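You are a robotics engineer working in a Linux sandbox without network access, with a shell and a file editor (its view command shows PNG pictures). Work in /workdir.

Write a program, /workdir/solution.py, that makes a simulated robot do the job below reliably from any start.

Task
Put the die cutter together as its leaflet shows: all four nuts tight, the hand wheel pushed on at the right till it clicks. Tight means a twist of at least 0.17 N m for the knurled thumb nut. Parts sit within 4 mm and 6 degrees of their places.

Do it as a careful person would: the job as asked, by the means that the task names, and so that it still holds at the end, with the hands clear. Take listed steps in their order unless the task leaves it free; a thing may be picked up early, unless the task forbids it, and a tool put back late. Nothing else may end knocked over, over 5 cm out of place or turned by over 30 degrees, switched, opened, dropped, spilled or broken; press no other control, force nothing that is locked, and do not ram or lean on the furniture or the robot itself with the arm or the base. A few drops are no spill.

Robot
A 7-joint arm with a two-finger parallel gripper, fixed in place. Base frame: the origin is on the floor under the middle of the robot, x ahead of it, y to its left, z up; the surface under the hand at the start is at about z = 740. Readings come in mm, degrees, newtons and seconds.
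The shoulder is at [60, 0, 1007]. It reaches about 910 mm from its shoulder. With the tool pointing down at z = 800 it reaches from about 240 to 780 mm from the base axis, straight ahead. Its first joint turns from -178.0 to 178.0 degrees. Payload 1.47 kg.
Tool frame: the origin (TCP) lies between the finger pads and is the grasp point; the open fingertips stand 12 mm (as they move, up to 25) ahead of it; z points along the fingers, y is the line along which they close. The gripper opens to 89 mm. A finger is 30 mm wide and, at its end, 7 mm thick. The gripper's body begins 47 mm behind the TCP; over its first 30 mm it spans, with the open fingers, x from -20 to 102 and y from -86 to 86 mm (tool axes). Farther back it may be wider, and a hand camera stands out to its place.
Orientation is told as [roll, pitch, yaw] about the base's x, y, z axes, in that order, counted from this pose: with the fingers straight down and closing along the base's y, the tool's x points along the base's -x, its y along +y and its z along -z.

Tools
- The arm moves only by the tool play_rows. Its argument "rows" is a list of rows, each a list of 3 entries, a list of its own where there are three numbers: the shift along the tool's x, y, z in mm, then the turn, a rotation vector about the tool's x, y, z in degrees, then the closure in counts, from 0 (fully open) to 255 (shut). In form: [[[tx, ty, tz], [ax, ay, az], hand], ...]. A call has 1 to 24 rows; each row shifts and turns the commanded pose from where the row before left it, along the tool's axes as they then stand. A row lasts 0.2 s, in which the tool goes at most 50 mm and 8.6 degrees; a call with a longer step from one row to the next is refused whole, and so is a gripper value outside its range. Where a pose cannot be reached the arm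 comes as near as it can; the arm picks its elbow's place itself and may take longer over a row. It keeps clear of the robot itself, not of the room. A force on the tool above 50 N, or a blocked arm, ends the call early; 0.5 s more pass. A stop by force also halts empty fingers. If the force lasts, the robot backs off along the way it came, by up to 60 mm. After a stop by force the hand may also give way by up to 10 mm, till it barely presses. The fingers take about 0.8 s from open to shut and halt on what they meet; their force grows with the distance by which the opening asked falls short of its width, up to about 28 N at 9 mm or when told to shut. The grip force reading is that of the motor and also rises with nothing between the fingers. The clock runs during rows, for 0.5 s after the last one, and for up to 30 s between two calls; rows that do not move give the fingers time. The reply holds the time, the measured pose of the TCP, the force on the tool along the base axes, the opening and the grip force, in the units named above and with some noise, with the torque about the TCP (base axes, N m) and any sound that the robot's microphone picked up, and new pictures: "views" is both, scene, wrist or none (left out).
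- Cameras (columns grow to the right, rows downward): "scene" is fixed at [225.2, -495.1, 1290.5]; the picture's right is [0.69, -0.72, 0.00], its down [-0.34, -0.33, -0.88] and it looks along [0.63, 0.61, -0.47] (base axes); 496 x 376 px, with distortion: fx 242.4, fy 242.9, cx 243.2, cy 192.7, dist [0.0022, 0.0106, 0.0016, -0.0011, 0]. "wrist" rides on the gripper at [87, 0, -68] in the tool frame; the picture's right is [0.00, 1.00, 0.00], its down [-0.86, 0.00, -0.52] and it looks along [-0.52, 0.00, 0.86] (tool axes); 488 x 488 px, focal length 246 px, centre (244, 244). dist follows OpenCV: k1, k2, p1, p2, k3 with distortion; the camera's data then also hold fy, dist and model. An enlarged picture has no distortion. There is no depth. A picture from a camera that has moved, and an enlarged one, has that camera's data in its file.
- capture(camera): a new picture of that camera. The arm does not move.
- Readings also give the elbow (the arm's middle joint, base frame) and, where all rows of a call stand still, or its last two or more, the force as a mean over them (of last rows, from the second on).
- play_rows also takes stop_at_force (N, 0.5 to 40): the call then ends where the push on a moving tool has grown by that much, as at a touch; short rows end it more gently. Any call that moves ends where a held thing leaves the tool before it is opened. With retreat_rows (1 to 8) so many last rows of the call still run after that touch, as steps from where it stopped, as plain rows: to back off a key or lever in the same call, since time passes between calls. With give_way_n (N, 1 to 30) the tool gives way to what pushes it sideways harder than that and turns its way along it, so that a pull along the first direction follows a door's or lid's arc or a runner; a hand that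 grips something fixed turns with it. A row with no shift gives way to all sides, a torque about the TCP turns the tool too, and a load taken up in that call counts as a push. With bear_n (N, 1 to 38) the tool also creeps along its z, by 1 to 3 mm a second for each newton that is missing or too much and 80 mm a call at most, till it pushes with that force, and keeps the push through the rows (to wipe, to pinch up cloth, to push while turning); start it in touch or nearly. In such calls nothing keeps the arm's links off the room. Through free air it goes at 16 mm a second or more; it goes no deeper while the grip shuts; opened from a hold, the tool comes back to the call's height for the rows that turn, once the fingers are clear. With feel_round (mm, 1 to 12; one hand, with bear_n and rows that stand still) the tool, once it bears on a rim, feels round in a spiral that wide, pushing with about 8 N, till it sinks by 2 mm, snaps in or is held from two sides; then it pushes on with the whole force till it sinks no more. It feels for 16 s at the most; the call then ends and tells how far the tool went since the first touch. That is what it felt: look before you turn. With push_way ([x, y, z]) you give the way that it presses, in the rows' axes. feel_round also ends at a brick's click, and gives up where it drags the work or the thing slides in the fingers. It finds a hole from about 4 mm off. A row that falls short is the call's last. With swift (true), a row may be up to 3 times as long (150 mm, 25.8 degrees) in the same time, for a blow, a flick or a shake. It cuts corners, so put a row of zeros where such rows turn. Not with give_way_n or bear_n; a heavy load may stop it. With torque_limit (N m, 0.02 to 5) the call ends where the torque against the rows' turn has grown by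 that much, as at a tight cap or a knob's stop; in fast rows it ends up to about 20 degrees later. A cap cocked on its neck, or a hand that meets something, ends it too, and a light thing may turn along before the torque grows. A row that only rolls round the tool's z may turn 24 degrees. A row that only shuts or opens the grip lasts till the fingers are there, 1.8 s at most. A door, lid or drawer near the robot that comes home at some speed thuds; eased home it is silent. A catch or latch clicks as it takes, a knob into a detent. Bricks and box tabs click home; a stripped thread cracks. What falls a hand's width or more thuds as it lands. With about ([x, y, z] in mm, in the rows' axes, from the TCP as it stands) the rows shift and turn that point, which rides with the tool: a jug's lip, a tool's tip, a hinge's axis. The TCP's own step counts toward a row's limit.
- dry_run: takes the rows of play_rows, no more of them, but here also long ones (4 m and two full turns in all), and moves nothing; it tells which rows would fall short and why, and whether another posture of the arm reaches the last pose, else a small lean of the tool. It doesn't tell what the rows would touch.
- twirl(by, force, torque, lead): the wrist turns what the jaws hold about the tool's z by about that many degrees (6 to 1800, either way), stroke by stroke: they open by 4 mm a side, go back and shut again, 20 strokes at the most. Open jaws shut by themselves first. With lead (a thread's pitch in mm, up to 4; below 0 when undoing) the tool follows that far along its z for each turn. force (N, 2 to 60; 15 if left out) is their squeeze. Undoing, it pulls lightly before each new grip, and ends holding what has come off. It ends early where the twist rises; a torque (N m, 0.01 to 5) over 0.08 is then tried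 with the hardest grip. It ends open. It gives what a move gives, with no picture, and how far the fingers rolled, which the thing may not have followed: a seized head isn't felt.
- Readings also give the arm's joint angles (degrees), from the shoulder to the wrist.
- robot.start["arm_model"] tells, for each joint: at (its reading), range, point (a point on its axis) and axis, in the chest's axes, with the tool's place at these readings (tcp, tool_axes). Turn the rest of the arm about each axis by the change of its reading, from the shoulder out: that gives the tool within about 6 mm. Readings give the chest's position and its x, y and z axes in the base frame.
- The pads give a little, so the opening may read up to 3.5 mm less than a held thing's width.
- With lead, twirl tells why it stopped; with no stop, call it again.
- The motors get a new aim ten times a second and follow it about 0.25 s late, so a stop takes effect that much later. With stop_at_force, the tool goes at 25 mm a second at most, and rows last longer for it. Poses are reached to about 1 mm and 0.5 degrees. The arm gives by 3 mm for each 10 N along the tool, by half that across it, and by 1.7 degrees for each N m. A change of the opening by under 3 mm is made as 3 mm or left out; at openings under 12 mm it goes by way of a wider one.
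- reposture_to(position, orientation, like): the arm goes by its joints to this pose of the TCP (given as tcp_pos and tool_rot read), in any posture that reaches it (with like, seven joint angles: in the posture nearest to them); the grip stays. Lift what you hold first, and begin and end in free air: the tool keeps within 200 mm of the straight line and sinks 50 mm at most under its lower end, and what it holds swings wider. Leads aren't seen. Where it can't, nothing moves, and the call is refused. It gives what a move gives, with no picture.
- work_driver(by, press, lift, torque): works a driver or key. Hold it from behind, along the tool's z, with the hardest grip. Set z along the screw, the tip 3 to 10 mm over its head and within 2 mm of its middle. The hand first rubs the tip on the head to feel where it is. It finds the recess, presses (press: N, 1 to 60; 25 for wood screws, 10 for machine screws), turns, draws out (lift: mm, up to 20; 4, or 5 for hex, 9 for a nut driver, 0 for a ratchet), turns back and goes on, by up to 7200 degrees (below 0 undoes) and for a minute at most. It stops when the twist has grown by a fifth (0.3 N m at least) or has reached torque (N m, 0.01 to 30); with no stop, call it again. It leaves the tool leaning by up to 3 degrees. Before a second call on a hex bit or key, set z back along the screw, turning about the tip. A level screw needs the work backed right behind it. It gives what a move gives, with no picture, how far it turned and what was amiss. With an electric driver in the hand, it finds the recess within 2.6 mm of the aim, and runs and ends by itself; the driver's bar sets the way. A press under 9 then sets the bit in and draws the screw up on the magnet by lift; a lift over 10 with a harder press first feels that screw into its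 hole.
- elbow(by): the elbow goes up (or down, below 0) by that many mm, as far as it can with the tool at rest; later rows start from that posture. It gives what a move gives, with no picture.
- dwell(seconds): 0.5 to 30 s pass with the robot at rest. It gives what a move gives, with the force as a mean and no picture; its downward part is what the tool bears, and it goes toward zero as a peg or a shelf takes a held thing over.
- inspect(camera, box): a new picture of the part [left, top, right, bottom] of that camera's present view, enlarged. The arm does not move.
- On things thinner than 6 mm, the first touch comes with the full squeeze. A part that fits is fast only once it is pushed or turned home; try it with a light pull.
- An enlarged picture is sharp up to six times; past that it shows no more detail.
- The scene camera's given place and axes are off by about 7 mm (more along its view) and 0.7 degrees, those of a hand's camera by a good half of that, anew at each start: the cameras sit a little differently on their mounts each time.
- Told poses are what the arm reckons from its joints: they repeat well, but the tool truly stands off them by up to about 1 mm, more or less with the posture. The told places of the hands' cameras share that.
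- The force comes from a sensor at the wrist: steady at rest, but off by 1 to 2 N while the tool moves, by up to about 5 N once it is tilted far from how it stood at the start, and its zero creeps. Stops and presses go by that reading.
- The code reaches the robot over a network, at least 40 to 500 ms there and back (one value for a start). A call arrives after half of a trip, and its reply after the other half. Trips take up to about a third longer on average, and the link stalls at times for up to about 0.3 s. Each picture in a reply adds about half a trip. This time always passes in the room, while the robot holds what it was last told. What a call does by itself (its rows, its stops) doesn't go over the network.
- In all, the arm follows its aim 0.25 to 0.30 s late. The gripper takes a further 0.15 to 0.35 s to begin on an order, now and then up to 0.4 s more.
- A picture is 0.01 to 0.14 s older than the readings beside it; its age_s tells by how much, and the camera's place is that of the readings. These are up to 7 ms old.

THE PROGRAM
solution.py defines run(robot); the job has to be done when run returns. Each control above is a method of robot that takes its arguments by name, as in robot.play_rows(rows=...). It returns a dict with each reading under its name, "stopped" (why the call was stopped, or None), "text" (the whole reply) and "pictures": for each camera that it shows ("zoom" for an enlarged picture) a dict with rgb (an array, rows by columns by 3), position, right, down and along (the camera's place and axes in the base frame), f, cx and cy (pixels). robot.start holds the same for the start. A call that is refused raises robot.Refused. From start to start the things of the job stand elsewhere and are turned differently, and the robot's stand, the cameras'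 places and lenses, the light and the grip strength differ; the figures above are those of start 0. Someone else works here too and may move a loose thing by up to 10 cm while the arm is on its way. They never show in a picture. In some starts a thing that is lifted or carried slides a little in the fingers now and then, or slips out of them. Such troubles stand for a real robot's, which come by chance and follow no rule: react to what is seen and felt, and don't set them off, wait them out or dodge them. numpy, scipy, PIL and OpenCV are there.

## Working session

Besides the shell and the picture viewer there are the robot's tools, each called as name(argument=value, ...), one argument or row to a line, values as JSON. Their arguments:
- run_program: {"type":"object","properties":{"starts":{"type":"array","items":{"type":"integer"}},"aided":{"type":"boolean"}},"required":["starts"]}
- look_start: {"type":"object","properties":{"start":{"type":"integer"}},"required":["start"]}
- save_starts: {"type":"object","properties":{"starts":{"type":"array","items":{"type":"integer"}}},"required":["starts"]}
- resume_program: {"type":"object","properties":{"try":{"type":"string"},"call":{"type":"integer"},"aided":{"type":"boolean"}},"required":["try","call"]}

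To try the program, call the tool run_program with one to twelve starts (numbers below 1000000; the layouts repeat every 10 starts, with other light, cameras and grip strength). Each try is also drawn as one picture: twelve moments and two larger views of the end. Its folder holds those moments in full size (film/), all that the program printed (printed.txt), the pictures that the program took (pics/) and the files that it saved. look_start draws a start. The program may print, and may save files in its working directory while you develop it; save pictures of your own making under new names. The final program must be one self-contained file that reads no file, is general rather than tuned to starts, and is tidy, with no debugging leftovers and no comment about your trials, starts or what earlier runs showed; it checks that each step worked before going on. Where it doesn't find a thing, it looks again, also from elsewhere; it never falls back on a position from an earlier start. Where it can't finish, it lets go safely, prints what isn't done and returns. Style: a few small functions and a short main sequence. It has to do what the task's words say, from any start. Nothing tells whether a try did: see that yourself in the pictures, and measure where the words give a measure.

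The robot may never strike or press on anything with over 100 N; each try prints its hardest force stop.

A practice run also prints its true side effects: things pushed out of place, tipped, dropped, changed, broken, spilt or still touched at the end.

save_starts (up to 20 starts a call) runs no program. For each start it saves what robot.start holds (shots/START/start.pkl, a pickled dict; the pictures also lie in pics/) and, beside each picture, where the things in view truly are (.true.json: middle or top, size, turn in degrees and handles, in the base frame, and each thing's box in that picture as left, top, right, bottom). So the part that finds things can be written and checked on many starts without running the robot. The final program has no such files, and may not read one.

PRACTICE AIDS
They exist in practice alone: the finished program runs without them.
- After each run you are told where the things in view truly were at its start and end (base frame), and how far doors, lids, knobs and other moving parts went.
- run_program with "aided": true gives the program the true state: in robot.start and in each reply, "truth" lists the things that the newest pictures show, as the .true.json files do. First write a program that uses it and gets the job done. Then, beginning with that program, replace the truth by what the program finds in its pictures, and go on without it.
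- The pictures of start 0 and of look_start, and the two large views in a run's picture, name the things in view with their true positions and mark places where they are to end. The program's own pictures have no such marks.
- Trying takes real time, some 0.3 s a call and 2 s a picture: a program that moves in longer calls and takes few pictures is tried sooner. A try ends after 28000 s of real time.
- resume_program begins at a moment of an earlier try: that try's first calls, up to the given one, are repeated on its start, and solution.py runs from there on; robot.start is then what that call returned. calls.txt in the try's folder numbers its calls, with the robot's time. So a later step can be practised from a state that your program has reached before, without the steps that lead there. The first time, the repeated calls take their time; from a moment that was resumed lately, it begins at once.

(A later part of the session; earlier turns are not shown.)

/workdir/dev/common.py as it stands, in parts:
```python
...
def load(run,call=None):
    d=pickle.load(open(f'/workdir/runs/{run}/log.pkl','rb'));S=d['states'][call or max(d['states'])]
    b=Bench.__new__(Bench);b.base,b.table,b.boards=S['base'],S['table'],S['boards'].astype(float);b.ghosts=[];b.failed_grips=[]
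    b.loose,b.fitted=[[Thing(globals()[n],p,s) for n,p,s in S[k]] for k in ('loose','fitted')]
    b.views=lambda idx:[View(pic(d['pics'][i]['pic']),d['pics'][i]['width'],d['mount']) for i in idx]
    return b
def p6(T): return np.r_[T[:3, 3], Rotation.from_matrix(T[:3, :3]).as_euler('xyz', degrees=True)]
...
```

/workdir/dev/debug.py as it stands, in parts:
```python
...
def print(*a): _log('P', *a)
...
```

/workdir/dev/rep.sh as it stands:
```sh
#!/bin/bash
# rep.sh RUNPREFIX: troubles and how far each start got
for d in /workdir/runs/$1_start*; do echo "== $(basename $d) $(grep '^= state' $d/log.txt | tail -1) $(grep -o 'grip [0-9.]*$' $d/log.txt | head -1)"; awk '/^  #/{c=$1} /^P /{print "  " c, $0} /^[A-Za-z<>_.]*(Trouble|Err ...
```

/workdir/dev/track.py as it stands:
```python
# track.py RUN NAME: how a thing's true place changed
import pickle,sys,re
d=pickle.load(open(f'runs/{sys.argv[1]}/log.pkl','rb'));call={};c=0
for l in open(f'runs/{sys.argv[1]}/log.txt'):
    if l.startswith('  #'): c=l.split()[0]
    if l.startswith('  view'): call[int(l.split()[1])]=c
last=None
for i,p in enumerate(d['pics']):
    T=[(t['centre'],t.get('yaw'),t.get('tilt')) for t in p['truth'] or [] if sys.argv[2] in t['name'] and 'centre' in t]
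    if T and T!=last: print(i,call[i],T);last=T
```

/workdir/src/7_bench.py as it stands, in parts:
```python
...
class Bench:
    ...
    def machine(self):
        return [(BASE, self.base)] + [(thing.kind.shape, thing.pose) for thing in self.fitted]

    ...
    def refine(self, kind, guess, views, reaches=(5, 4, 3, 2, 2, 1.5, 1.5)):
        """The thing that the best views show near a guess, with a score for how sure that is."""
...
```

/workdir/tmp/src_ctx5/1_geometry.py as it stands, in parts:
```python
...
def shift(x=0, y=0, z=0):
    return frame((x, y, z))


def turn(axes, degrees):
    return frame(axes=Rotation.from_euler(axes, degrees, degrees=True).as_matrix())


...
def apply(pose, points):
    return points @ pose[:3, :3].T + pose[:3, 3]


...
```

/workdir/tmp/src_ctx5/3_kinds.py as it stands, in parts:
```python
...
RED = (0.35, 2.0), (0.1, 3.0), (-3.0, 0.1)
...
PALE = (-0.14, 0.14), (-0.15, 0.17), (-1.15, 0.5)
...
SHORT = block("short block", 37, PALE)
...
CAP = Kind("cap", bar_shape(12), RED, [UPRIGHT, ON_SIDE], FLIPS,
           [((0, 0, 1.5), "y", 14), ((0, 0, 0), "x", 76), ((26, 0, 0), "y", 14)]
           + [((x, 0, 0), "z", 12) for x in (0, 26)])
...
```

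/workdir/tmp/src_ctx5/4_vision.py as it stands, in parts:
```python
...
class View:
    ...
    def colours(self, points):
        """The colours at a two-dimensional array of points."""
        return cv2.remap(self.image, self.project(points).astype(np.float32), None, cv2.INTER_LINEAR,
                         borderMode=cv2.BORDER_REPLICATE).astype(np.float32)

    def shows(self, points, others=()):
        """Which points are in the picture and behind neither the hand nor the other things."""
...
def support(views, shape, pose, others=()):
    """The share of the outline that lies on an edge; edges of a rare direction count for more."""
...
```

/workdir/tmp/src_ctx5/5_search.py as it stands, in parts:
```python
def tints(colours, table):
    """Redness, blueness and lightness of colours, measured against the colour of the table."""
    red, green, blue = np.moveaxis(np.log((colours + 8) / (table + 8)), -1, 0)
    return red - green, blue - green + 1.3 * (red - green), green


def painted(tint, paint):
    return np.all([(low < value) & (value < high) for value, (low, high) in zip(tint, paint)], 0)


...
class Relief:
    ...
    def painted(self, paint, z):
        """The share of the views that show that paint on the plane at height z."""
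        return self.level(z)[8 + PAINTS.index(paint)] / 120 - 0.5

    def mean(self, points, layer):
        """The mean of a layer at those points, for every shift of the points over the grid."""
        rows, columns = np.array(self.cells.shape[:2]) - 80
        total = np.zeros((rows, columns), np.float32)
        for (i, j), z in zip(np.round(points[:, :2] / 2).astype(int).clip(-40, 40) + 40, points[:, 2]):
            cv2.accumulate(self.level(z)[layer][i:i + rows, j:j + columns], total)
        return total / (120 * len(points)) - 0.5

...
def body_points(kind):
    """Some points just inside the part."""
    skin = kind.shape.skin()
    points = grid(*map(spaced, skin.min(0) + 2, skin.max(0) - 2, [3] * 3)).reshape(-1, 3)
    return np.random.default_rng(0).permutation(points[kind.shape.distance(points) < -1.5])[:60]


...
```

run_program(
  starts=[209,210,211,212,213,214,215,216,217,218,219,220],
  aided=true,
)

```text
start 209: the program ran to its end; ended at 2337 s after 930 calls; force stops 0; side effects: none; picture: runs/028_start209/film.png
truly, at the start (base frame, mm): tall bearing block middle [706.0, 149.0, 763.0], turned 83.0 degrees; tall bearing block middle [680.0, 23.0, 763.0], turned 175.0 degrees; short bearing block middle [619.0, 182.0, 764.0], turned -22.0 degrees; short bearing block middle [445.0, 179.0, 758.0], turned 11.0 degrees; bearing cap middle [651.0, 424.0, 754.0], turned -172.0 degrees; bearing cap middle [749.0, 372.0, 754.0], turned 138.0 degrees; cutting plate middle [684.0, 267.0, 759.0], turned -90.0 degrees; top bridge middle [605.0, 548.0, 753.0], turned -56.0 degrees; black drive roller middle [673.0, -124.0, 762.0], turned -1.0 degrees; steel top roller middle [738.0, -118.0, 762.0], turned -1.0 degrees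; hand wheel middle [601.0, -126.0, 775.0], turned -73.0 degrees; knurled thumb nut middle [362.0, 4.0, 747.0], turned 79.0 degrees; knurled thumb nut middle [532.0, -103.0, 755.0], turned 89.0 degrees; knurled thumb nut middle [465.0, -83.0, 747.0], turned 120.0 degrees; knurled thumb nut middle [448.0, -129.0, 747.0], turned -24.0 degrees; narrow parts board middle [638.0, -126.0, 745.0], turned -91.0 degrees
truly, at the end (base frame, mm): tall bearing block middle [565.0, 39.0, 775.0], turned 90.0 degrees; tall bearing block middle [565.0, 122.0, 775.0], turned 90.0 degrees; short bearing block middle [565.0, 121.0, 816.0], turned -90.0 degrees; short bearing block middle [565.0, 39.0, 816.0], turned -90.0 degrees; bearing cap middle [565.0, 120.0, 841.0], turned -90.0 degrees; bearing cap middle [564.0, 39.0, 841.0], turned 90.0 degrees; cutting plate middle [566.0, 81.0, 809.0], turned -89.0 degrees; top bridge middle [564.0, 80.0, 860.0], turned -90.0 degrees; black drive roller middle [565.0, 74.0, 792.0], turned 0.0 degrees; steel top roller middle [565.0, 81.0, 829.0], turned -180.0 degrees; hand wheel middle [565.0, 13.0, 792.0], turned 1.0 degrees; knurled thumb nut middle [538.0, 121.0, 859.0], turned -17.0 degrees; knurled thumb nut middle [538.0, 39.0, 859.0], turned 50.0 degrees; knurled thumb nut middle [592.0, 121.0, 859.0], turned 167.0 degrees; knurled thumb nut middle [592.0, 39.0, 859.0], turned -67.0 degrees; narrow parts board middle [638.0, -126.0, 745.0], turned -91.0 degrees

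start 210: the program ran to its end; ended at 2409 s after 923 calls; force stops 0; side effects: none; picture: runs/028_start210/film.png
truly, at the start (base frame, mm): tall bearing block middle [717.0, 44.0, 763.0], turned 137.0 degrees; tall bearing block middle [707.0, -41.0, 763.0], turned -48.0 degrees; short bearing block middle [582.0, 503.0, 758.0], turned 83.0 degrees; short bearing block middle [391.0, 95.0, 758.0], turned -34.0 degrees; bearing cap middle [641.0, 382.0, 754.0], turned 143.0 degrees; bearing cap middle [342.0, 358.0, 746.0], turned -148.0 degrees; cutting plate middle [701.0, 204.0, 759.0], turned -89.0 degrees; top bridge middle [748.0, 298.0, 761.0], turned -175.0 degrees; black drive roller middle [667.0, -180.0, 762.0], turned -1.0 degrees; steel top roller middle [732.0, -174.0, 762.0], turned -1.0 degrees; hand wheel middle [595.0, -182.0, 775.0], turned -73.0 degrees; knurled thumb nut middle [398.0, 3.0, 747.0], turned -134.0 degrees; knurled thumb nut middle [421.0, -127.0, 747.0], turned -94.0 degrees; knurled thumb nut middle [525.0, -202.0, 755.0], turned 89.0 degrees; knurled thumb nut middle [462.0, -156.0, 747.0], turned -12.0 degrees; narrow parts board middle [632.0, -182.0, 745.0], turned -91.0 degrees
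truly, at the end (base frame, mm): tall bearing block middle [566.0, 71.0, 775.0], turned 90.0 degrees; tall bearing block middle [566.0, -11.0, 775.0], turned -90.0 degrees; short bearing block middle [566.0, 71.0, 816.0], turned 90.0 degrees; short bearing block middle [566.0, -10.0, 816.0], turned -90.0 degrees; bearing cap middle [565.0, 71.0, 841.0], turned 90.0 degrees; bearing cap middle [565.0, -11.0, 841.0], turned 90.0 degrees; cutting plate middle [565.0, 30.0, 809.0], turned -90.0 degrees; top bridge middle [565.0, 30.0, 860.0], turned 90.0 degrees; black drive roller middle [566.0, 25.0, 792.0], turned 0.0 degrees; steel top roller middle [566.0, 30.0, 829.0], turned -180.0 degrees; hand wheel middle [565.0, -36.0, 792.0], turned 0.0 degrees; knurled thumb nut middle [592.0, -11.0, 859.0], turned 125.0 degrees; knurled thumb nut middle [592.0, 71.0, 859.0], turned -122.0 degrees; knurled thumb nut middle [538.0, 71.0, 859.0], turned 137.0 degrees; knurled thumb nut middle [538.0, -11.0, 859.0], turned -63.0 degrees; narrow parts board middle [631.0, -182.0, 745.0], turned -91.0 degrees

start 211: the program ran to its end; ended at 5137 s after 2341 calls; force stops 0; side effects: none; picture: runs/028_start211/film.png
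truly, at the start (base frame, mm): tall bearing block middle [405.0, -161.0, 763.0], turned -78.0 degrees; tall bearing block middle [371.0, 166.0, 763.0], turned 120.0 degrees; short bearing block middle [775.0, -53.0, 758.0], turned -158.0 degrees; short bearing block middle [571.0, 298.0, 766.0], turned 37.0 degrees; bearing cap middle [766.0, 39.0, 746.0], turned 144.0 degrees; bearing cap middle [669.0, 397.0, 752.0], turned 30.0 degrees; cutting plate middle [735.0, 170.0, 759.0], turned -90.0 degrees; top bridge middle [828.0, 307.0, 760.0], turned -21.0 degrees; black drive roller middle [720.0, -219.0, 762.0], turned -6.0 degrees; steel top roller middle [785.0, -219.0, 762.0], turned -6.0 degrees; hand wheel middle [648.0, -214.0, 775.0], turned -79.0 degrees; knurled thumb nut middle [492.0, -33.0, 747.0], turned 43.0 degrees; knurled thumb nut middle [442.0, -232.0, 747.0], turned 128.0 degrees; knurled thumb nut middle [454.0, -310.0, 747.0], turned -55.0 degrees; knurled thumb nut middle [552.0, -286.0, 755.0], turned 152.0 degrees; narrow parts board middle [686.0, -218.0, 745.0], turned -96.0 degrees
truly, at the end (base frame, mm): tall bearing block middle [615.0, 21.0, 775.0], turned 90.0 degrees; short bearing block middle [615.0, 22.0, 816.0], turned -90.0 degrees; bearing cap middle [615.0, 22.0, 841.0], turned -90.0 degrees; cutting plate middle [615.0, -20.0, 809.0], turned -90.0 degrees; top bridge middle [615.0, -19.0, 860.0], turned 90.0 degrees; steel top roller middle [615.0, -20.0, 829.0], turned 180.0 degrees; hand wheel middle [647.0, -221.0, 775.0], turned -29.0 degrees; knurled thumb nut middle [642.0, -61.0, 859.0], turned 163.0 degrees; knurled thumb nut middle [588.0, -61.0, 859.0], turned 77.0 degrees; knurled thumb nut middle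 [642.0, 21.0, 859.0], turned 22.0 degrees; narrow parts board middle [684.0, -218.0, 745.0], turned -96.0 degrees; wide parts board middle [675.0, 245.0, 748.0], turned -90.0 degrees

start 212: the program ran to its end; ended at 1439 s after 931 calls; force stops 0; side effects: none; picture: runs/028_start212/film.png
truly, at the start (base frame, mm): tall bearing block middle [487.0, -1.0, 763.0], turned 15.0 degrees; tall bearing block middle [650.0, -8.0, 753.0], turned -84.0 degrees; short bearing block middle [613.0, 530.0, 758.0], turned -94.0 degrees; short bearing block middle [630.0, 185.0, 751.0], turned -90.0 degrees; bearing cap middle [739.0, 94.0, 746.0], turned -170.0 degrees; bearing cap middle [464.0, 119.0, 746.0], turned -48.0 degrees; cutting plate middle [729.0, 271.0, 759.0], turned -90.0 degrees; top bridge middle [780.0, 379.0, 761.0], turned -147.0 degrees; black drive roller middle [709.0, -122.0, 762.0], turned 0.0 degrees; steel top roller middle [774.0, -115.0, 762.0], turned 0.0 degrees; hand wheel middle [637.0, -125.0, 775.0], turned -72.0 degrees; knurled thumb nut middle [545.0, -21.0, 747.0], turned 147.0 degrees; knurled thumb nut middle [484.0, -136.0, 747.0], turned 165.0 degrees; knurled thumb nut middle [447.0, -200.0, 747.0], turned -172.0 degrees; knurled thumb nut middle [529.0, -249.0, 747.0], turned -1.0 degrees
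truly, at the end (base frame, mm): tall bearing block middle [616.0, 121.0, 775.0], turned 90.0 degrees; tall bearing block middle [615.0, 39.0, 775.0], turned -90.0 degrees; short bearing block middle [427.0, 250.0, 747.0], turned -59.0 degrees; short bearing block middle [630.0, 185.0, 751.0], turned -90.0 degrees; bearing cap middle [739.0, 94.0, 746.0], turned -170.0 degrees; bearing cap middle [464.0, 119.0, 746.0], turned -48.0 degrees; cutting plate middle [615.0, 80.0, 809.0], turned -90.0 degrees; top bridge middle [780.0, 379.0, 761.0], turned -147.0 degrees; black drive roller middle [615.0, 73.0, 792.0], turned 0.0 degrees; steel top roller middle [774.0, -115.0, 762.0], turned 0.0 degrees; hand wheel middle [637.0, -125.0, 775.0], turned -72.0 degrees; knurled thumb nut middle [545.0, -21.0, 747.0], turned 147.0 degrees; knurled thumb nut middle [484.0, -136.0, 747.0], turned 165.0 degrees; knurled thumb nut middle [447.0, -200.0, 747.0], turned -172.0 degrees; knurled thumb nut middle [529.0, -249.0, 747.0], turned -1.0 degrees; narrow parts board middle [675.0, -125.0, 745.0], turned -90.0 degrees

start 213: the program ran to its end; ended at 2771 s after 1397 calls; force stops 0; side effects: none; picture: runs/028_start213/film.png
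truly, at the start (base frame, mm): tall bearing block middle [436.0, -32.0, 763.0], turned 100.0 degrees; tall bearing block middle [478.0, 161.0, 763.0], turned 103.0 degrees; short bearing block middle [547.0, 364.0, 766.0], turned 112.0 degrees; short bearing block middle [461.0, 481.0, 758.0], turned 3.0 degrees; bearing cap middle [661.0, 373.0, 754.0], turned 106.0 degrees; bearing cap middle [701.0, 188.0, 751.0], turned -159.0 degrees; cutting plate middle [735.0, 270.0, 759.0], turned -90.0 degrees; top bridge middle [815.0, 367.0, 761.0], turned -14.0 degrees; black drive roller middle [717.0, -168.0, 762.0], turned -8.0 degrees; steel top roller middle [782.0, -170.0, 762.0], turned -8.0 degrees; hand wheel middle [645.0, -160.0, 775.0], turned -81.0 degrees; knurled thumb nut middle [586.0, -87.0, 755.0], turned 82.0 degrees; knurled thumb nut middle [566.0, -131.0, 755.0], turned 137.0 degrees; knurled thumb nut middle [413.0, -101.0, 747.0], turned 106.0 degrees; wide parts board middle [675.0, 345.0, 748.0], turned -90.0 degrees
truly, at the end (base frame, mm): tall bearing block middle [615.0, 121.0, 775.0], turned 90.0 degrees; tall bearing block middle [614.0, 39.0, 775.0], turned 90.0 degrees; short bearing block middle [615.0, 122.0, 816.0], turned 90.0 degrees; short bearing block middle [614.0, 39.0, 816.0], turned -90.0 degrees; bearing cap middle [614.0, 39.0, 841.0], turned 89.0 degrees; bearing cap middle [615.0, 121.0, 841.0], turned -90.0 degrees; cutting plate middle [615.0, 79.0, 809.0], turned -90.0 degrees; top bridge middle [615.0, 79.0, 860.0], turned -90.0 degrees; black drive roller middle [615.0, 75.0, 792.0], turned 0.0 degrees; steel top roller middle [615.0, 79.0, 829.0], turned -1.0 degrees; knurled thumb nut middle [588.0,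 39.0, 859.0], turned 67.0 degrees; knurled thumb nut middle [642.0, 39.0, 859.0], turned 76.0 degrees; knurled thumb nut middle [642.0, 121.0, 859.0], turned 39.0 degrees; knurled thumb nut middle [588.0, 121.0, 859.0], turned 57.0 degrees; narrow parts board middle [681.0, -165.0, 745.0], turned -99.0 degrees

start 214: the program ran to its end; ended at 1873 s after 797 calls; force stops 0; side effects: none; picture: runs/028_start214/film.png
truly, at the start (base frame, mm): tall bearing block middle [652.0, -148.0, 763.0], turned -64.0 degrees; tall bearing block middle [664.0, 236.0, 771.0], turned 43.0 degrees; short bearing block middle [517.0, 403.0, 758.0], turned 32.0 degrees; short bearing block middle [746.0, -101.0, 758.0], turned 9.0 degrees; bearing cap middle [674.0, 329.0, 754.0], turned 9.0 degrees; bearing cap middle [524.0, 182.0, 754.0], turned 33.0 degrees; cutting plate middle [701.0, 119.0, 759.0], turned -89.0 degrees; top bridge middle [769.0, 294.0, 761.0], turned 58.0 degrees; black drive roller middle [674.0, -295.0, 762.0], turned -2.0 degrees; steel top roller middle [739.0, -290.0, 762.0], turned -2.0 degrees; hand wheel middle [602.0, -295.0, 775.0], turned -74.0 degrees; knurled thumb nut middle [503.0, -178.0, 747.0], turned 148.0 degrees; knurled thumb nut middle [404.0, -227.0, 747.0], turned -25.0 degrees; knurled thumb nut middle [460.0, -257.0, 747.0], turned -146.0 degrees; knurled thumb nut middle [506.0, -327.0, 755.0], turned 59.0 degrees; narrow parts board middle [640.0, -296.0, 745.0], turned -92.0 degrees
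truly, at the end (base frame, mm): tall bearing block middle [565.0, -110.0, 775.0], turned -90.0 degrees; tall bearing block middle [565.0, -29.0, 775.0], turned 90.0 degrees; short bearing block middle [565.0, -111.0, 816.0], turned -90.0 degrees; short bearing block middle [565.0, -29.0, 816.0], turned 90.0 degrees; bearing cap middle [566.0, -29.0, 841.0], turned -90.0 degrees; bearing cap middle [564.0, -111.0, 841.0], turned 90.0 degrees; cutting plate middle [566.0, -70.0, 809.0], turned -90.0 degrees; top bridge middle [565.0, -70.0, 860.0], turned 90.0 degrees; black drive roller middle [565.0, -76.0, 792.0], turned 0.0 degrees; steel top roller middle [565.0, -70.0, 829.0], turned 180.0 degrees; knurled thumb nut middle [592.0, -111.0, 859.0], turned -73.0 degrees; knurled thumb nut middle [538.0, -111.0, 859.0], turned -48.0 degrees; knurled thumb nut middle [592.0, -29.0, 859.0], turned -120.0 degrees; knurled thumb nut middle [538.0, -29.0, 859.0], turned 81.0 degrees; wide parts board middle [640.0, 193.0, 748.0], turned -89.0 degrees

start 215: the program ran to its end; ended at 1920 s after 837 calls; force stops 0; side effects: none; picture: runs/028_start215/film.png
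truly, at the start (base frame, mm): tall bearing block middle [560.0, 256.0, 771.0], turned -97.0 degrees; tall bearing block middle [663.0, 80.0, 747.0], turned -93.0 degrees; short bearing block middle [411.0, 58.0, 758.0], turned -71.0 degrees; short bearing block middle [344.0, 120.0, 758.0], turned 177.0 degrees; bearing cap middle [603.0, 328.0, 754.0], turned -167.0 degrees; bearing cap middle [501.0, 367.0, 754.0], turned 113.0 degrees; cutting plate middle [677.0, 168.0, 759.0], turned -93.0 degrees; top bridge middle [698.0, 280.0, 761.0], turned 28.0 degrees; black drive roller middle [674.0, -243.0, 762.0], turned 1.0 degrees; steel top roller middle [739.0, -234.0, 762.0], turned 1.0 degrees; hand wheel middle [602.0, -247.0, 775.0], turned -71.0 degrees; knurled thumb nut middle [516.0, -214.0, 755.0], turned 5.0 degrees; knurled thumb nut middle [383.0, -224.0, 747.0], turned 61.0 degrees; knurled thumb nut middle [544.0, -287.0, 755.0], turned 149.0 degrees; knurled thumb nut middle [314.0, -202.0, 747.0], turned -5.0 degrees; snap button middle [518.0, -470.0, 752.0], turned 90.0 degrees
truly, at the end (base frame, mm): tall bearing block middle [565.0, 22.0, 775.0], turned -90.0 degrees; tall bearing block middle [565.0, -60.0, 775.0], turned 90.0 degrees; short bearing block middle [565.0, -61.0, 816.0], turned -90.0 degrees; short bearing block middle [565.0, 21.0, 816.0], turned 90.0 degrees; bearing cap middle [565.0, 22.0, 841.0], turned 90.0 degrees; bearing cap middle [565.0, -60.0, 841.0], turned 90.0 degrees; cutting plate middle [565.0, -20.0, 809.0], turned -90.0 degrees; top bridge middle [564.0, -20.0, 860.0], turned 90.0 degrees; black drive roller middle [565.0, -25.0, 792.0], turned 0.0 degrees; steel top roller middle [565.0, -19.0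, 829.0], turned 179.0 degrees; knurled thumb nut middle [538.0, -61.0, 859.0], turned 92.0 degrees; knurled thumb nut middle [538.0, 21.0, 859.0], turned 58.0 degrees; knurled thumb nut middle [592.0, -61.0, 859.0], turned 102.0 degrees; knurled thumb nut middle [592.0, 21.0, 859.0], turned 9.0 degrees; wide parts board middle [622.0, 246.0, 748.0], turned -93.0 degrees; narrow parts board middle [639.0, -246.0, 745.0], turned -89.0 degrees

start 216: the program ran to its end; ended at 2379 s after 873 calls; force stops 0; side effects: none; picture: runs/028_start216/film.png
truly, at the start (base frame, mm): tall bearing block middle [683.0, 73.0, 763.0], turned 135.0 degrees; tall bearing block middle [693.0, 184.0, 763.0], turned 53.0 degrees; short bearing block middle [382.0, 283.0, 758.0], turned -93.0 degrees; short bearing block middle [369.0, 414.0, 758.0], turned 50.0 degrees; bearing cap middle [459.0, 381.0, 746.0], turned -107.0 degrees; bearing cap middle [464.0, 611.0, 746.0], turned 136.0 degrees; cutting plate middle [700.0, 321.0, 759.0], turned -89.0 degrees; top bridge middle [679.0, 514.0, 761.0], turned -77.0 degrees; black drive roller middle [677.0, -78.0, 762.0], turned -2.0 degrees; steel top roller middle [742.0, -73.0, 762.0], turned -2.0 degrees; hand wheel middle [605.0, -78.0, 775.0], turned -74.0 degrees; knurled thumb nut middle [399.0, 71.0, 747.0], turned -76.0 degrees; knurled thumb nut middle [563.0, -2.0, 755.0], turned 105.0 degrees; knurled thumb nut middle [407.0, -18.0, 747.0], turned 20.0 degrees; knurled thumb nut middle [451.0, -166.0, 747.0], turned -15.0 degrees
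truly, at the end (base frame, mm): tall bearing block middle [566.0, 90.0, 775.0], turned 90.0 degrees; tall bearing block middle [565.0, 171.0, 775.0], turned 90.0 degrees; short bearing block middle [566.0, 171.0, 816.0], turned -90.0 degrees; short bearing block middle [566.0, 90.0, 816.0], turned -90.0 degrees; bearing cap middle [564.0, 171.0, 841.0], turned -90.0 degrees; bearing cap middle [564.0, 89.0, 841.0], turned 90.0 degrees; cutting plate middle [566.0, 130.0, 809.0], turned -90.0 degrees; top bridge middle [565.0, 131.0, 860.0], turned -90.0 degrees; black drive roller middle [565.0, 124.0, 792.0], turned 0.0 degrees; hand wheel middle [565.0, 64.0, 792.0], turned 0.0 degrees; knurled thumb nut middle [592.0, 89.0, 859.0], turned -19.0 degrees; knurled thumb nut middle [592.0, 171.0, 859.0], turned 65.0 degrees; knurled thumb nut middle [538.0, 89.0, 859.0], turned -48.0 degrees; knurled thumb nut middle [538.0, 171.0, 859.0], turned -88.0 degrees; narrow parts board middle [642.0, -79.0, 745.0], turned -92.0 degrees; title plaque middle [559.0, -285.0, 752.0], turned -90.0 degrees

start 217: the program ran to its end; ended at 2199 s after 1039 calls; force stops 0; side effects: none; picture: runs/028_start217/film.png
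truly, at the start (base frame, mm): tall bearing block middle [409.0, 130.0, 763.0], turned -56.0 degrees; tall bearing block middle [493.0, -133.0, 763.0], turned 56.0 degrees; short bearing block middle [769.0, -11.0, 758.0], turned -80.0 degrees; short bearing block middle [384.0, 304.0, 758.0], turned -28.0 degrees; bearing cap middle [602.0, 362.0, 754.0], turned -71.0 degrees; bearing cap middle [490.0, 140.0, 746.0], turned 145.0 degrees; cutting plate middle [752.0, 178.0, 759.0], turned -87.0 degrees; top bridge middle [812.0, 325.0, 761.0], turned -144.0 degrees; black drive roller middle [705.0, -268.0, 762.0], turned 0.0 degrees; steel top roller middle [770.0, -261.0, 762.0], turned 0.0 degrees; hand wheel middle [633.0, -270.0, 775.0], turned -73.0 degrees; knurled thumb nut middle [495.0, -29.0, 747.0], turned 94.0 degrees; knurled thumb nut middle [363.0, -131.0, 747.0], turned 129.0 degrees; knurled thumb nut middle [424.0, -166.0, 747.0], turned 138.0 degrees; knurled thumb nut middle [508.0, -287.0, 747.0], turned -71.0 degrees; cream round bead middle [487.0, 631.0, 757.0], turned -90.0 degrees
truly, at the end (base frame, mm): tall bearing block middle [614.0, 21.0, 775.0], turned -89.0 degrees; tall bearing block middle [614.0, -60.0, 775.0], turned 90.0 degrees; short bearing block middle [615.0, 21.0, 816.0], turned -90.0 degrees; short bearing block middle [615.0, -61.0, 816.0], turned 90.0 degrees; bearing cap middle [614.0, 21.0, 841.0], turned -90.0 degrees; bearing cap middle [615.0, -61.0, 841.0], turned -90.0 degrees; cutting plate middle [615.0, -20.0, 809.0], turned -90.0 degrees; top bridge middle [614.0, -21.0, 860.0], turned -90.0 degrees; black drive roller middle [614.0, -25.0, 792.0], turned 0.0 degrees; steel top roller middle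 [615.0, -20.0, 829.0], turned -180.0 degrees; hand wheel middle [614.0, -86.0, 792.0], turned 0.0 degrees; knurled thumb nut middle [588.0, -61.0, 859.0], turned -101.0 degrees; knurled thumb nut middle [588.0, 21.0, 859.0], turned 103.0 degrees; knurled thumb nut middle [642.0, -61.0, 859.0], turned 135.0 degrees; knurled thumb nut middle [642.0, 21.0, 859.0], turned -76.0 degrees

start 218: the program ran to its end; ended at 2047 s after 897 calls; force stops 0; side effects: none; picture: runs/028_start218/film.png
truly, at the start (base frame, mm): tall bearing block middle [445.0, 262.0, 763.0], turned -161.0 degrees; tall bearing block middle [745.0, 25.0, 763.0], turned -10.0 degrees; short bearing block middle [514.0, 353.0, 766.0], turned -164.0 degrees; short bearing block middle [666.0, 106.0, 758.0], turned 159.0 degrees; bearing cap middle [726.0, 449.0, 754.0], turned 143.0 degrees; bearing cap middle [604.0, 505.0, 746.0], turned 67.0 degrees; cutting plate middle [695.0, 244.0, 759.0], turned -88.0 degrees; top bridge middle [784.0, 347.0, 759.0], turned -87.0 degrees; black drive roller middle [659.0, -172.0, 762.0], turned 0.0 degrees; steel top roller middle [724.0, -165.0, 762.0], turned 0.0 degrees; hand wheel middle [587.0, -175.0, 775.0], turned -72.0 degrees; knurled thumb nut middle [463.0, 21.0, 747.0], turned 90.0 degrees; knurled thumb nut middle [502.0, -102.0, 755.0], turned -82.0 degrees; knurled thumb nut middle [376.0, -104.0, 747.0], turned -90.0 degrees; knurled thumb nut middle [441.0, -218.0, 747.0], turned -148.0 degrees; narrow parts board middle [625.0, -175.0, 745.0], turned -90.0 degrees
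truly, at the end (base frame, mm): tall bearing block middle [565.0, 71.0, 775.0], turned 90.0 degrees; tall bearing block middle [565.0, -11.0, 775.0], turned -90.0 degrees; short bearing block middle [565.0, 71.0, 816.0], turned 90.0 degrees; short bearing block middle [565.0, -11.0, 816.0], turned 90.0 degrees; bearing cap middle [565.0, -11.0, 841.0], turned 90.0 degrees; bearing cap middle [565.0, 71.0, 841.0], turned 90.0 degrees; cutting plate middle [565.0, 30.0, 809.0], turned -90.0 degrees; top bridge middle [565.0, 30.0, 860.0], turned -90.0 degrees; black drive roller middle [565.0, 25.0, 792.0], turned 0.0 degrees; steel top roller middle [566.0, 31.0, 829.0], turned -180.0 degrees; hand wheel middle [565.0, -36.0, 792.0], turned 1.0 degrees; knurled thumb nut middle [538.0, 71.0, 859.0], turned 168.0 degrees; knurled thumb nut middle [592.0, -11.0, 859.0], turned -79.0 degrees; knurled thumb nut middle [592.0, 71.0, 859.0], turned -115.0 degrees; knurled thumb nut middle [538.0, -11.0, 859.0], turned -47.0 degrees; narrow parts board middle [625.0, -175.0, 745.0], turned -90.0 degrees

start 219: the program ran to its end; ended at 2341 s after 889 calls; force stops 0; side effects: none; picture: runs/028_start219/film.png
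truly, at the start (base frame, mm): tall bearing block middle [706.0, 149.0, 763.0], turned 83.0 degrees; tall bearing block middle [680.0, 23.0, 763.0], turned 175.0 degrees; short bearing block middle [619.0, 182.0, 764.0], turned -22.0 degrees; short bearing block middle [445.0, 179.0, 758.0], turned 11.0 degrees; bearing cap middle [651.0, 424.0, 754.0], turned -172.0 degrees; bearing cap middle [749.0, 372.0, 754.0], turned 138.0 degrees; cutting plate middle [684.0, 267.0, 759.0], turned -90.0 degrees; top bridge middle [605.0, 548.0, 753.0], turned -56.0 degrees; black drive roller middle [673.0, -124.0, 762.0], turned -1.0 degrees; steel top roller middle [738.0, -118.0, 762.0], turned -1.0 degrees; hand wheel middle [601.0, -126.0, 775.0], turned -73.0 degrees; knurled thumb nut middle [362.0, 4.0, 747.0], turned 79.0 degrees; knurled thumb nut middle [532.0, -103.0, 755.0], turned 89.0 degrees; knurled thumb nut middle [465.0, -83.0, 747.0], turned 120.0 degrees; knurled thumb nut middle [448.0, -129.0, 747.0], turned -24.0 degrees; snap button middle [518.0, -370.0, 752.0], turned 90.0 degrees
truly, at the end (base frame, mm): tall bearing block middle [565.0, 121.0, 775.0], turned 90.0 degrees; tall bearing block middle [564.0, 39.0, 775.0], turned 90.0 degrees; short bearing block middle [564.0, 39.0, 816.0], turned -90.0 degrees; short bearing block middle [564.0, 120.0, 816.0], turned -90.0 degrees; bearing cap middle [565.0, 121.0, 841.0], turned -90.0 degrees; bearing cap middle [564.0, 40.0, 841.0], turned 90.0 degrees; cutting plate middle [565.0, 80.0, 809.0], turned -90.0 degrees; top bridge middle [564.0, 80.0, 860.0], turned -90.0 degrees; black drive roller middle [564.0, 74.0, 792.0], turned 0.0 degrees; steel top roller middle [565.0, 80.0,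 829.0], turned -180.0 degrees; hand wheel middle [564.0, 14.0, 792.0], turned -2.0 degrees; knurled thumb nut middle [592.0, 121.0, 859.0], turned -4.0 degrees; knurled thumb nut middle [538.0, 39.0, 859.0], turned 64.0 degrees; knurled thumb nut middle [538.0, 121.0, 859.0], turned 89.0 degrees; knurled thumb nut middle [592.0, 39.0, 859.0], turned -27.0 degrees; narrow parts board middle [638.0, -126.0, 745.0], turned -91.0 degrees

start 220: the program ran to its end; ended at 2208 s after 986 calls; force stops 0; side effects: none; picture: runs/028_start220/film.png
truly, at the start (base frame, mm): tall bearing block middle [717.0, 44.0, 763.0], turned 137.0 degrees; tall bearing block middle [707.0, -41.0, 763.0], turned -48.0 degrees; short bearing block middle [582.0, 503.0, 758.0], turned 83.0 degrees; short bearing block middle [391.0, 95.0, 758.0], turned -34.0 degrees; bearing cap middle [641.0, 382.0, 754.0], turned 143.0 degrees; bearing cap middle [342.0, 358.0, 746.0], turned -148.0 degrees; cutting plate middle [701.0, 204.0, 759.0], turned -89.0 degrees; top bridge middle [748.0, 298.0, 761.0], turned -175.0 degrees; black drive roller middle [667.0, -180.0, 762.0], turned -1.0 degrees; steel top roller middle [732.0, -174.0, 762.0], turned -1.0 degrees; hand wheel middle [595.0, -182.0, 775.0], turned -73.0 degrees; knurled thumb nut middle [398.0, 3.0, 747.0], turned -134.0 degrees; knurled thumb nut middle [421.0, -127.0, 747.0], turned -94.0 degrees; knurled thumb nut middle [525.0, -202.0, 755.0], turned 89.0 degrees; knurled thumb nut middle [462.0, -156.0, 747.0], turned -12.0 degrees
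truly, at the end (base frame, mm):
```

```bash
cd /workdir; bash dev/rep.sh 028 105 | uniq -f3 -c | cut -c5-
```

```text
  1 == 028_start209 = state 929 15 grip 27.9
  1   #604 P Trying again: the nut is no longer where it was.
  1 == 028_start210 = state 922 15 grip 28.7
  1   #415 P Trying again: the cap slipped out of the fingers.
  1 == 028_start211 = state 2340 13 grip 27.7
  1   #147 P Trying again: the tall block slipped out of the fingers.
  1   #522 P Trying again: the cap slipped out of the fingers.
  2   #773 P Trying again: the nut slipped out of the fingers.
  1   #846 P Trying again: the nut cannot be reached.
  5   #1175 P Trying again: the nut is no longer where it was.
  1   #1901 P Trying again: the hand did not get down to the nut.
  1   #1945 P Trying again: the fingers missed the nut.
  2   #1983 P Trying again: the hand did not get down to the nut.
  3   #2108 P Trying again: the nut is no longer where it was.
  1   #2339 P Giving up: the nut could not be fitted. Not fitted: nut, hand wheel.
  1 == 028_start212 = state 930 4 grip 28.1
  2   #144 P Trying again: the tall block slipped out of the fingers.
  2   #376 P Trying again: the short block slipped out of the fingers.
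 10   #462 P Trying again: the short block is no longer where it was.
  1   #929 P Giving up: the short block could not be fitted. Not fitted: short block, short block, steel roll
  1 == 028_start213 = state 1396 15 grip 26.5
 11   #376 P Trying again: the cap is no longer where it was.
  1   #981 P Trying again: the bridge is no longer where it was.
  1 == 028_start214 = state 796 15 grip 26.7
  1 == 028_start215 = state 836 15 grip 27.6
  1 == 028_start216 = state 872 15 grip 28.1
  1   #222 P Trying again: the cutting plate slipped out of the fingers.
  1 == 028_start217 = state 1038 15 grip 28.1
  1   #337 P Trying again: the short block slipped out of the fingers.
  2   #491 P Trying again: the cap slipped out of the fingers.
  1   #727 P Trying again: the fingers missed the nut.
  1 == 028_start218 = state 896 15 grip 28.2
  1 == 028_start219 = state 888 15 grip 28.4
  1   #402 P Trying again: the cap is no longer where it was.
  1 == 028_start220 = state 985 15 grip 27.2
  1   #226 P Trying again: the cutting plate slipped out of the fingers.
  1   #485 P Trying again: the cap slipped out of the fingers.
  1   #851 P Trying again: the nut slipped out of the fingers.
```

```bash
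cd /workdir && for r in 212 213 211; do echo == $r; grep -E "^> (plan_transfer|plan_fitting|likeness take|locate)|^P " runs/028_start$r/log.txt | grep -v "=> None cpu" | sed -e 's/  */ /g' -e 's/\[ /[/g' -e 's/(.*) => (/=> /' -e 's/\.[0-9]\([] ]\)/\1/g' -e 's/\. / /g' -e 's/ cpu.*//' -e 's/P Trying again//' | cut -c1-150 > tmp/l$r.txt; done; grep -n "" tmp/l212.txt | sed -n '34,52p'; echo; grep -n "" tmp/l213.txt | sed -n '22,44p'; grep "likeness take" tmp/l213.txt | awk '{printf "%s ", $NF}'; echo; grep "likeness take" tmp/l212.txt | awk '{printf "%s ", $NF}'
```

```text
== 212
== 213
== 211
34:> likeness take short block 0.26 
35:: the short block is no longer where it was.
36:> locate => short block[427 250 748 89 -0 -146]s0.81 (v106 v107 v108 v109 v110 v111 v112))
37:> plan_transfer => grip(w76 b10 [-0 -14 16 180 -60 90 ]) [427 250 748 -89 0 33] [390 270 758 0 0 39])
38:> likeness take short block 0.27 
39:: the short block is no longer where it was.
40:> locate => short block[427 250 748 -89 0 33]s0.83 (v136 v137))
41:> plan_transfer => grip(w76 b10 [-0 -14 16 180 -60 90 ]) [427 250 748 -89 0 33] [390 270 758 0 0 39])
42:> likeness take short block 0.21 
43:: the short block is no longer where it was.
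44:> locate => short block[427 250 748 -89 0 33]s0.83 (v144 v145 v146 v147 v148 v149 v150))
45:> plan_transfer => grip(w76 b10 [-0 -14 16 180 -60 90 ]) [427 250 748 -89 0 33] [390 270 758 0 0 39])
46:> likeness take short block 0.26 
47:: the short block is no longer where it was.
48:> locate => short block[427 250 748 89 -0 -146]s0.81 (v154 v155 v156 v157 v158 v159 v160))
49:> plan_transfer => grip(w76 b7 [0 15 23 180 45 90 ]) [427 250 748 89 -0 -146] [390 270 758 0 0 39])
50:> likeness take short block 0.25 
51:: the short block is no longer where it was.
52:> locate => short block[427 250 748 -89 0 33]s0.82 (v164 v165 v166 v167 v168 v169 v170))

22:> locate => cap[661 372 755 1 0 16]s0.94 (v75 v76))
23:> plan_fitting => grip(w14 b9 [0 -0 21 180 0 -0 ]) [661 372 755 1 0 16] None)
24:> likeness take cap 0.00 
25:: the cap is no longer where it was.
26:> locate => cap[686 432 755 -0 0 17]s0.94 (v80 v81 v82 v83 v84 v85 v86))
27:> plan_transfer => grip(w14 b8 [-5 0 23 180 -15 -0 ]) [686 432 755 -0 0 17] [390 170 746 0 0 27])
28:> likeness take cap 0.32 
29:: the cap is no longer where it was.
30:> locate => cap[686 432 755 -0 0 17]s0.79 (v90 v91 v92 v93 v94 v95 v96))
31:> plan_transfer => grip(w14 b8 [-5 0 23 180 -15 -0 ]) [686 432 755 -0 0 17] [390 170 746 0 0 27])
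32:> likeness take cap 0.33 
33:: the cap is no longer where it was.
34:> locate => cap[686 432 755 -179 -0 -162]s0.84 (v100 v101 v102 v103 v104 v105 v106))
35:> plan_transfer => grip(w14 b8 [5 0 23 180 -15 180 ]) [686 432 755 0 -0 -162] [390 170 746 0 0 -152])
36:> likeness take cap 0.25 
37:: the cap is no longer where it was.
38:> locate => cap[700 186 752 -2 -7 110]s0.94 (v130 v131))
39:> plan_fitting => grip(w14 b9 [0 -0 21 180 0 -0 ]) [700 186 752 2 7 -69] None)
40:> likeness take cap 0.92 
41:> locate => cap[685 433 755 3 0 17]s0.85 (v137 v138))
42:> plan_transfer => grip(w14 b8 [-5 0 23 180 -15 -0 ]) [685 433 755 3 0 17] [390 190 746 0 0 29])
43:> likeness take cap 0.34 
44:: the cap is no longer where it was.
0.76 0.79 0.61 0.74 0.73 0.72 0.65 0.00 0.32 0.33 0.25 0.92 0.34 0.28 0.31 0.37 0.36 0.30 0.33 0.87 0.67 0.33 0.44 0.80 0.62 0.87 0.90 0.59 0.64 0.56 
0.90 0.55 0.76 0.91 0.91 0.83 0.91 0.84 0.89 0.26 0.27 0.21 0.26 0.25 0.22 0.29 0.23 0.30 0.29 
```

```bash
cd /workdir && cat dev/lv.py; sed -n '20,60p' dev/common.py; python dev/lv.py 4 0.65 028_start212:136,137,138,151 028_start213:85,86,87,97
```

```text
# lv.py RUN: the look_round states; lv.py cols scale RUN:CALL:k ... : pictures k of these with the result drawn
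exec(open('/workdir/dev/common.py').read())
import re
if len(sys.argv)==2:
    d=pickle.load(open(f'runs/{sys.argv[1]}/log.pkl','rb'))
    for c,S in d['states'].items():
        if 'first' in S:
            name={'TALL':'tall','SHORT':'short','CAP':'cap','PLATE':'plate','BRIDGE':'bridge','NUT':'nut','WHEEL':'wheel','DRIVE':'drive','STEEL':'steel'}[S['last'][0]]
            T={(tuple(t['centre']),t.get('yaw'),t.get('tilt')) for p in d['pics'][S['first']:S['first']+5] for t in p.get('truth') or [] if name in t['name'] and 'centre' in t}
            print(c,S['last'][0],len(S['fitted']),'pic',S['first'],S['last'][1][:2,3].round(),sorted(T,key=lambda t:norm(np.array(t[0][:2])-S['last'][1][:2,3]))[:2])
else:
    ims=[]
    for a in sys.argv[3:]:
        r,i=a.split(':');d=pickle.load(open(glob.glob(f'runs/*{r}/log.pkl')[-1],'rb'))
        for i in eval(f'[{i}]'):
            p=d['pics'][i];v=View(pic(p['pic']),p['width'],d['mount']);im=cv2.resize(pic(p['pic'])['rgb'],None,fx=float(sys.argv[2]),fy=float(sys.argv[2]),interpolation=cv2.INTER_AREA);im=cv2.resize(im,(int(488*float(sys.argv[2])),)*2);cv2.putText(im,f'{r}:{i}',(4,16),0,.5,(255,255,0));ims.append(im)
    sheet(ims,int(sys.argv[1]))
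    return list(seen.values())
B0={0:(565,31),1:(609,-20),2:(609,76),3:(609,80),4:(565,-68),5:(565,-20),6:(561,132),7:(609,-20),8:(565,32),9:(565,84)}
STARTS=[0,1,2,3,4,5,6,7,8,9,11,17]
def load(run,call=None):
    d=pickle.load(open(f'/workdir/runs/{run}/log.pkl','rb'));S=d['states'][call or max(d['states'])]
    b=Bench.__new__(Bench);b.base,b.table,b.boards=S['base'],S['table'],S['boards'].astype(float);b.ghosts=[];b.failed_grips=[]
    b.loose,b.fitted=[[Thing(globals()[n],p,s) for n,p,s in S[k]] for k in ('loose','fitted')]
    b.views=lambda idx:[View(pic(d['pics'][i]['pic']),d['pics'][i]['width'],d['mount']) for i in idx]
    return b
def p6(T): return np.r_[T[:3, 3], Rotation.from_matrix(T[:3, :3]).as_euler('xyz', degrees=True)]
def pic(p): return p if 'rgb' in p else {**p,'rgb':cv2.imdecode(p['png'],1)}
```

View /workdir/tmp/m.png

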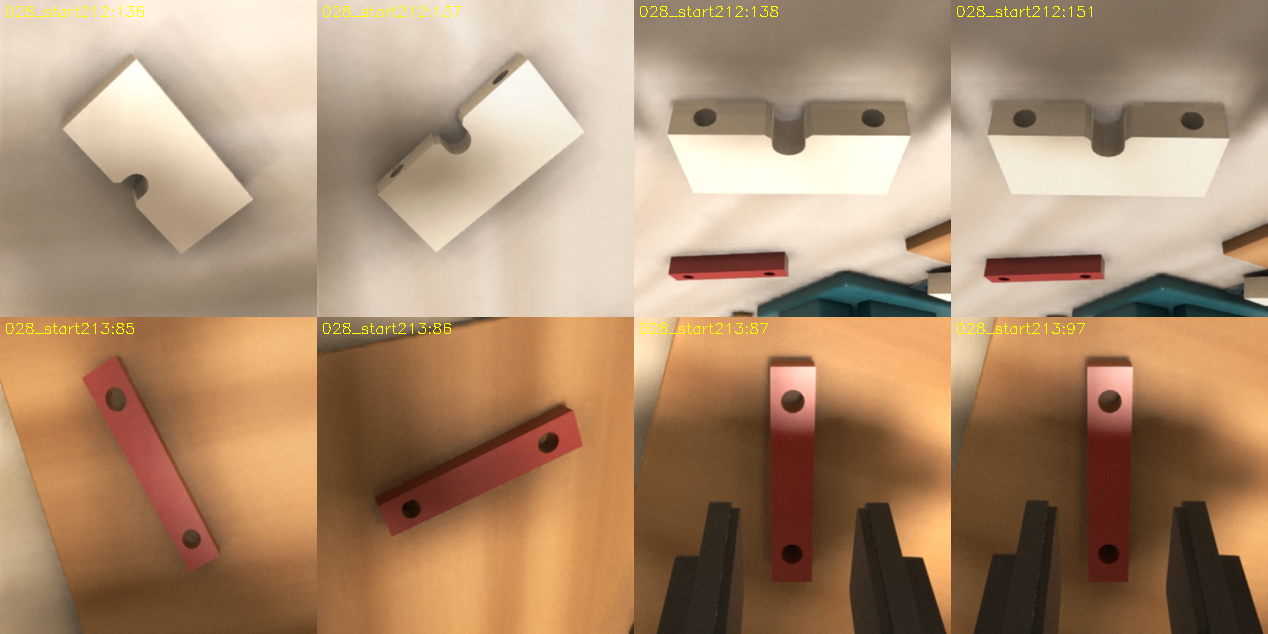

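```bash
cd /workdir && cat > dev/t19.py <<'E'
exec(open('/workdir/dev/common.py').read())
def parts(b,v,kind,pose):
    pts=apply(pose,body_points(kind));sh=v.shows(pts,b.machine())
    t=np.array(tints(v.colours(pts[None])[0],b.table))
    return round(support([v],kind.shape,pose,b.machine()),2),int(sh.sum()),round(painted(t,kind.paint)[sh].mean(),2),np.percentile(t[:,sh],[10,50,90],axis=1).T.round(2).tolist()
for run,kind,guess,idx in (('028_start212',SHORT,shift(427,250,748)@turn('xyz',[-89,0,33]),[136,137,138]),('028_start213',CAP,shift(686,432,755)@turn('z',17),[85,86,87])):
    b=load(run);vs=b.views(idx);th=b.refine(kind,guess,vs);print(run,b.table,p6(th.pose),th.score)
    for v in vs: print('  ',parts(b,v,kind,th.pose))
print(PALE,RED)
E
python dev/t19.py; grep -n "" tmp/l211.txt | tail -52 | cut -c1-135; python dev/track.py 028_start211 'knurled thumb nut' | tail -8 | cut -c1-190
```

```text
028_start212 [225. 208. 188.] [426.81 250.27 746.28 -90.61   1.09  33.42] 0.5744807568326593
   (np.float64(0.83), 60, np.float64(1.0), [[-0.04, 0.02, 0.05], [-0.04, -0.02, -0.0], [-0.28, 0.02, 0.16]])
   (np.float64(0.5), 60, np.float64(1.0), [[-0.06, 0.01, 0.05], [-0.04, -0.02, 0.01], [-0.37, -0.06, 0.15]])
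   (np.float64(0.48), 60, np.float64(0.98), [[-0.08, -0.07, 0.05], [-0.09, -0.06, -0.02], [-0.42, 0.19, 0.2]])
028_start213 [245. 216. 174.] [685.97 433.31 755.91   4.28   0.25  17.25] 0.7881223234032583
   (np.float64(0.91), 60, np.float64(0.95), [[0.46, 0.53, 0.61], [0.66, 0.78, 0.87], [-1.17, -0.95, -0.77]])
   (np.float64(0.81), 60, np.float64(0.98), [[0.56, 0.63, 0.67], [0.49, 0.83, 0.91], [-1.63, -1.31, -1.09]])
   (np.float64(0.54), 60, np.float64(0.83), [[0.27, 0.81, 0.9], [0.43, 1.02, 1.11], [-1.8, -1.72, -0.48]])
((-0.14, 0.14), (-0.15, 0.17), (-1.15, 0.5)) ((0.35, 2.0), (0.1, 3.0), (-3.0, 0.1))
67:> locate => nut[490 -33 750 2 -1 -171 ]s0.94 (v203 v204))
68:> plan_fitting => grip(w22 b9 [0 -0 20 180 0 -0.]) [490 -33 750 1 -2 -141 ] None)
69:> likeness take nut 0.90 
70:> locate => nut[564 522 762 -143 -70 52 ]s0.46 (v241 v242))
71:> plan_transfer => grip(w22 b7 [-19 0 0 180 -90 0.]) [564 522 762 -117 53 -22] [400 -150 756 0 35 36])
72:> likeness take nut 0.00 
73:: the nut is no longer where it was.
74:> locate => nut[544 525 767 133 70 -136]s0.48 (v273 v274))
75:> plan_transfer => grip(w22 b9 [-17 0 0 180 -90 0.]) [544 525 767 -114 56 -19] [400 -150 757 0 35 36])
76:> likeness take nut 0.00 
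77:: the nut is no longer where it was.
78:> locate => nut[606 521 764 179 -78 90]s0.47 (v363 v364))
79:> plan_transfer => grip(w22 b9 [-17 0 0 180 -90 0.]) [606 521 764 -112 58 -18] [400 -150 757 0 35 36])
80:> likeness take nut 0.00 
81:: the nut is no longer where it was.
82:> locate => nut[643 521 764 -101 11 -2]s0.48 (v424 v425))
83:> plan_transfer => grip(w14 b11 [0 25 -2 -90 0 180 ]) [643 521 764 106 46 -167] [390 -190 752 60 0 150])
84:> likeness take nut 0.02 
85:: the nut is no longer where it was.
86:> locate => nut[647 520 763 86 -58 179]s0.46 (v449 v450))
87:> plan_transfer => grip(w22 b9 [-17 0 0 180 -90 0.]) [647 520 763 -86 58 -0] [400 -150 757 0 35 36])
88:> likeness take nut 0.00 
89:: the nut is no longer where it was.
90:> locate => nut[583 650 758 7 22 28]s0.55 (v454 v455 v456 v457 v458 v459 v460))
91:> plan_transfer => grip(w22 b10 [-13 0 12 180 -60 -0 ]) [583 650 758 7 22 28] [400 -150 754 0 0 36])
92:> likeness take nut 0.43 
93:: the hand did not get down to the nut.
94:> locate => nut[580 654 757 -1 -9 -56]s0.58 (v464 v465 v466 v467 v468 v469 v470))
95:> plan_transfer => grip(w22 b7 [-11 0 19 180 -45 -0 ]) [580 654 757 -5 7 78] [400 -150 750 0 0 6])
96:> likeness take nut 0.55 
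97:: the fingers missed the nut.
98:> locate => nut[581 655 755 -132 -9 -90]s0.57 (v474 v475 v476 v477 v478 v479 v480))
99:> plan_transfer => grip(w22 b5 [-16 0 -16 0 -45 180 ]) [581 655 755 140 30 111] [400 -150 752 -6 90 0 ])
100:> likeness take nut 0.39 
101:: the hand did not get down to the nut.
102:> locate => nut[582 653 757 -0 -24 4]s0.57 (v484 v485 v486 v487 v488 v489 v490))
103:> plan_transfer => grip(w22 b8 [-4 0 21 180 -30 -0 ]) [582 653 757 -24 0 94 ] [400 -150 749 0 0 -23])
104:> likeness take nut 0.38 
105:: the hand did not get down to the nut.
106:> locate => nut[519 526 771 -134 64 -41 ]s0.50 (v514 v515))
107:> plan_transfer => grip(w22 b9 [-17 0 0 180 -90 0.]) [519 526 771 -134 64 -41 ] [400 -150 757 0 35 36])
108:> likeness take nut 0.00 
109:: the nut is no longer where it was.
110:> locate => nut[520 525 768 108 -11 175]s0.52 (v546 v547))
111:> plan_transfer => grip(w22 b9 [-17 0 0 180 -90 0.]) [520 525 768 -120 53 -25] [400 -150 757 0 35 36])
112:> likeness take nut 0.00 
113:: the nut is no longer where it was.
114:> locate => nut[645 520 764 121 76 -149]s0.52 (v578 v579))
115:> plan_transfer => grip(w22 b9 [-17 0 0 180 -90 0.]) [645 520 764 -102 56 -10] [400 -150 757 0 35 36])
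116:> likeness take nut 0.00 
117:: the nut is no longer where it was.
118:P Giving up: the nut could not be fitted Not fitted: nut, hand wheel.
154 #822 [([492.0, -33.0, 747.0], 43.0, 0), ([442.0, -232.0, 747.0], 128.0, 0), ([642.0, 21.0, 859.0], 22.0, 0), ([656.0, -193.0, 759.0], -72.0, 90)]
195 #962 [([492.0, -33.0, 747.0], 43.0, 0), ([588.0, -61.0, 884.0], 89.0, 2), ([642.0, 21.0, 859.0], 22.0, 0), ([656.0, -193.0, 759.0], -72.0, 90)]
197 #972 [([492.0, -33.0, 747.0], 43.0, 0), ([588.0, -60.0, 884.0], 89.0, 1), ([642.0, 21.0, 859.0], 22.0, 0), ([656.0, -193.0, 759.0], -72.0, 90)]
199 #987 [([492.0, -33.0, 747.0], 43.0, 0), ([588.0, -61.0, 865.0], 89.0, 0), ([642.0, 21.0, 859.0], 22.0, 0), ([656.0, -193.0, 759.0], -72.0, 90)]
201 #1008 [([492.0, -33.0, 747.0], 43.0, 0), ([588.0, -61.0, 859.0], 77.0, 0), ([642.0, 21.0, 859.0], 22.0, 0), ([656.0, -193.0, 759.0], -72.0, 90)]
206 #1033 [([641.0, -61.0, 883.0], -176.0, 1), ([588.0, -61.0, 859.0], 77.0, 0), ([642.0, 21.0, 859.0], 22.0, 0), ([656.0, -193.0, 759.0], -72.0, 90)]
208 #1047 [([642.0, -61.0, 865.0], -178.0, 0), ([588.0, -61.0, 859.0], 77.0, 0), ([642.0, 21.0, 859.0], 22.0, 0), ([656.0, -193.0, 759.0], -72.0, 90)]
210 #1068 [([642.0, -61.0, 859.0], 163.0, 0), ([588.0, -61.0, 859.0], 77.0, 0), ([642.0, 21.0, 859.0], 22.0, 0), ([656.0, -193.0, 759.0], -72.0, 90)]
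```

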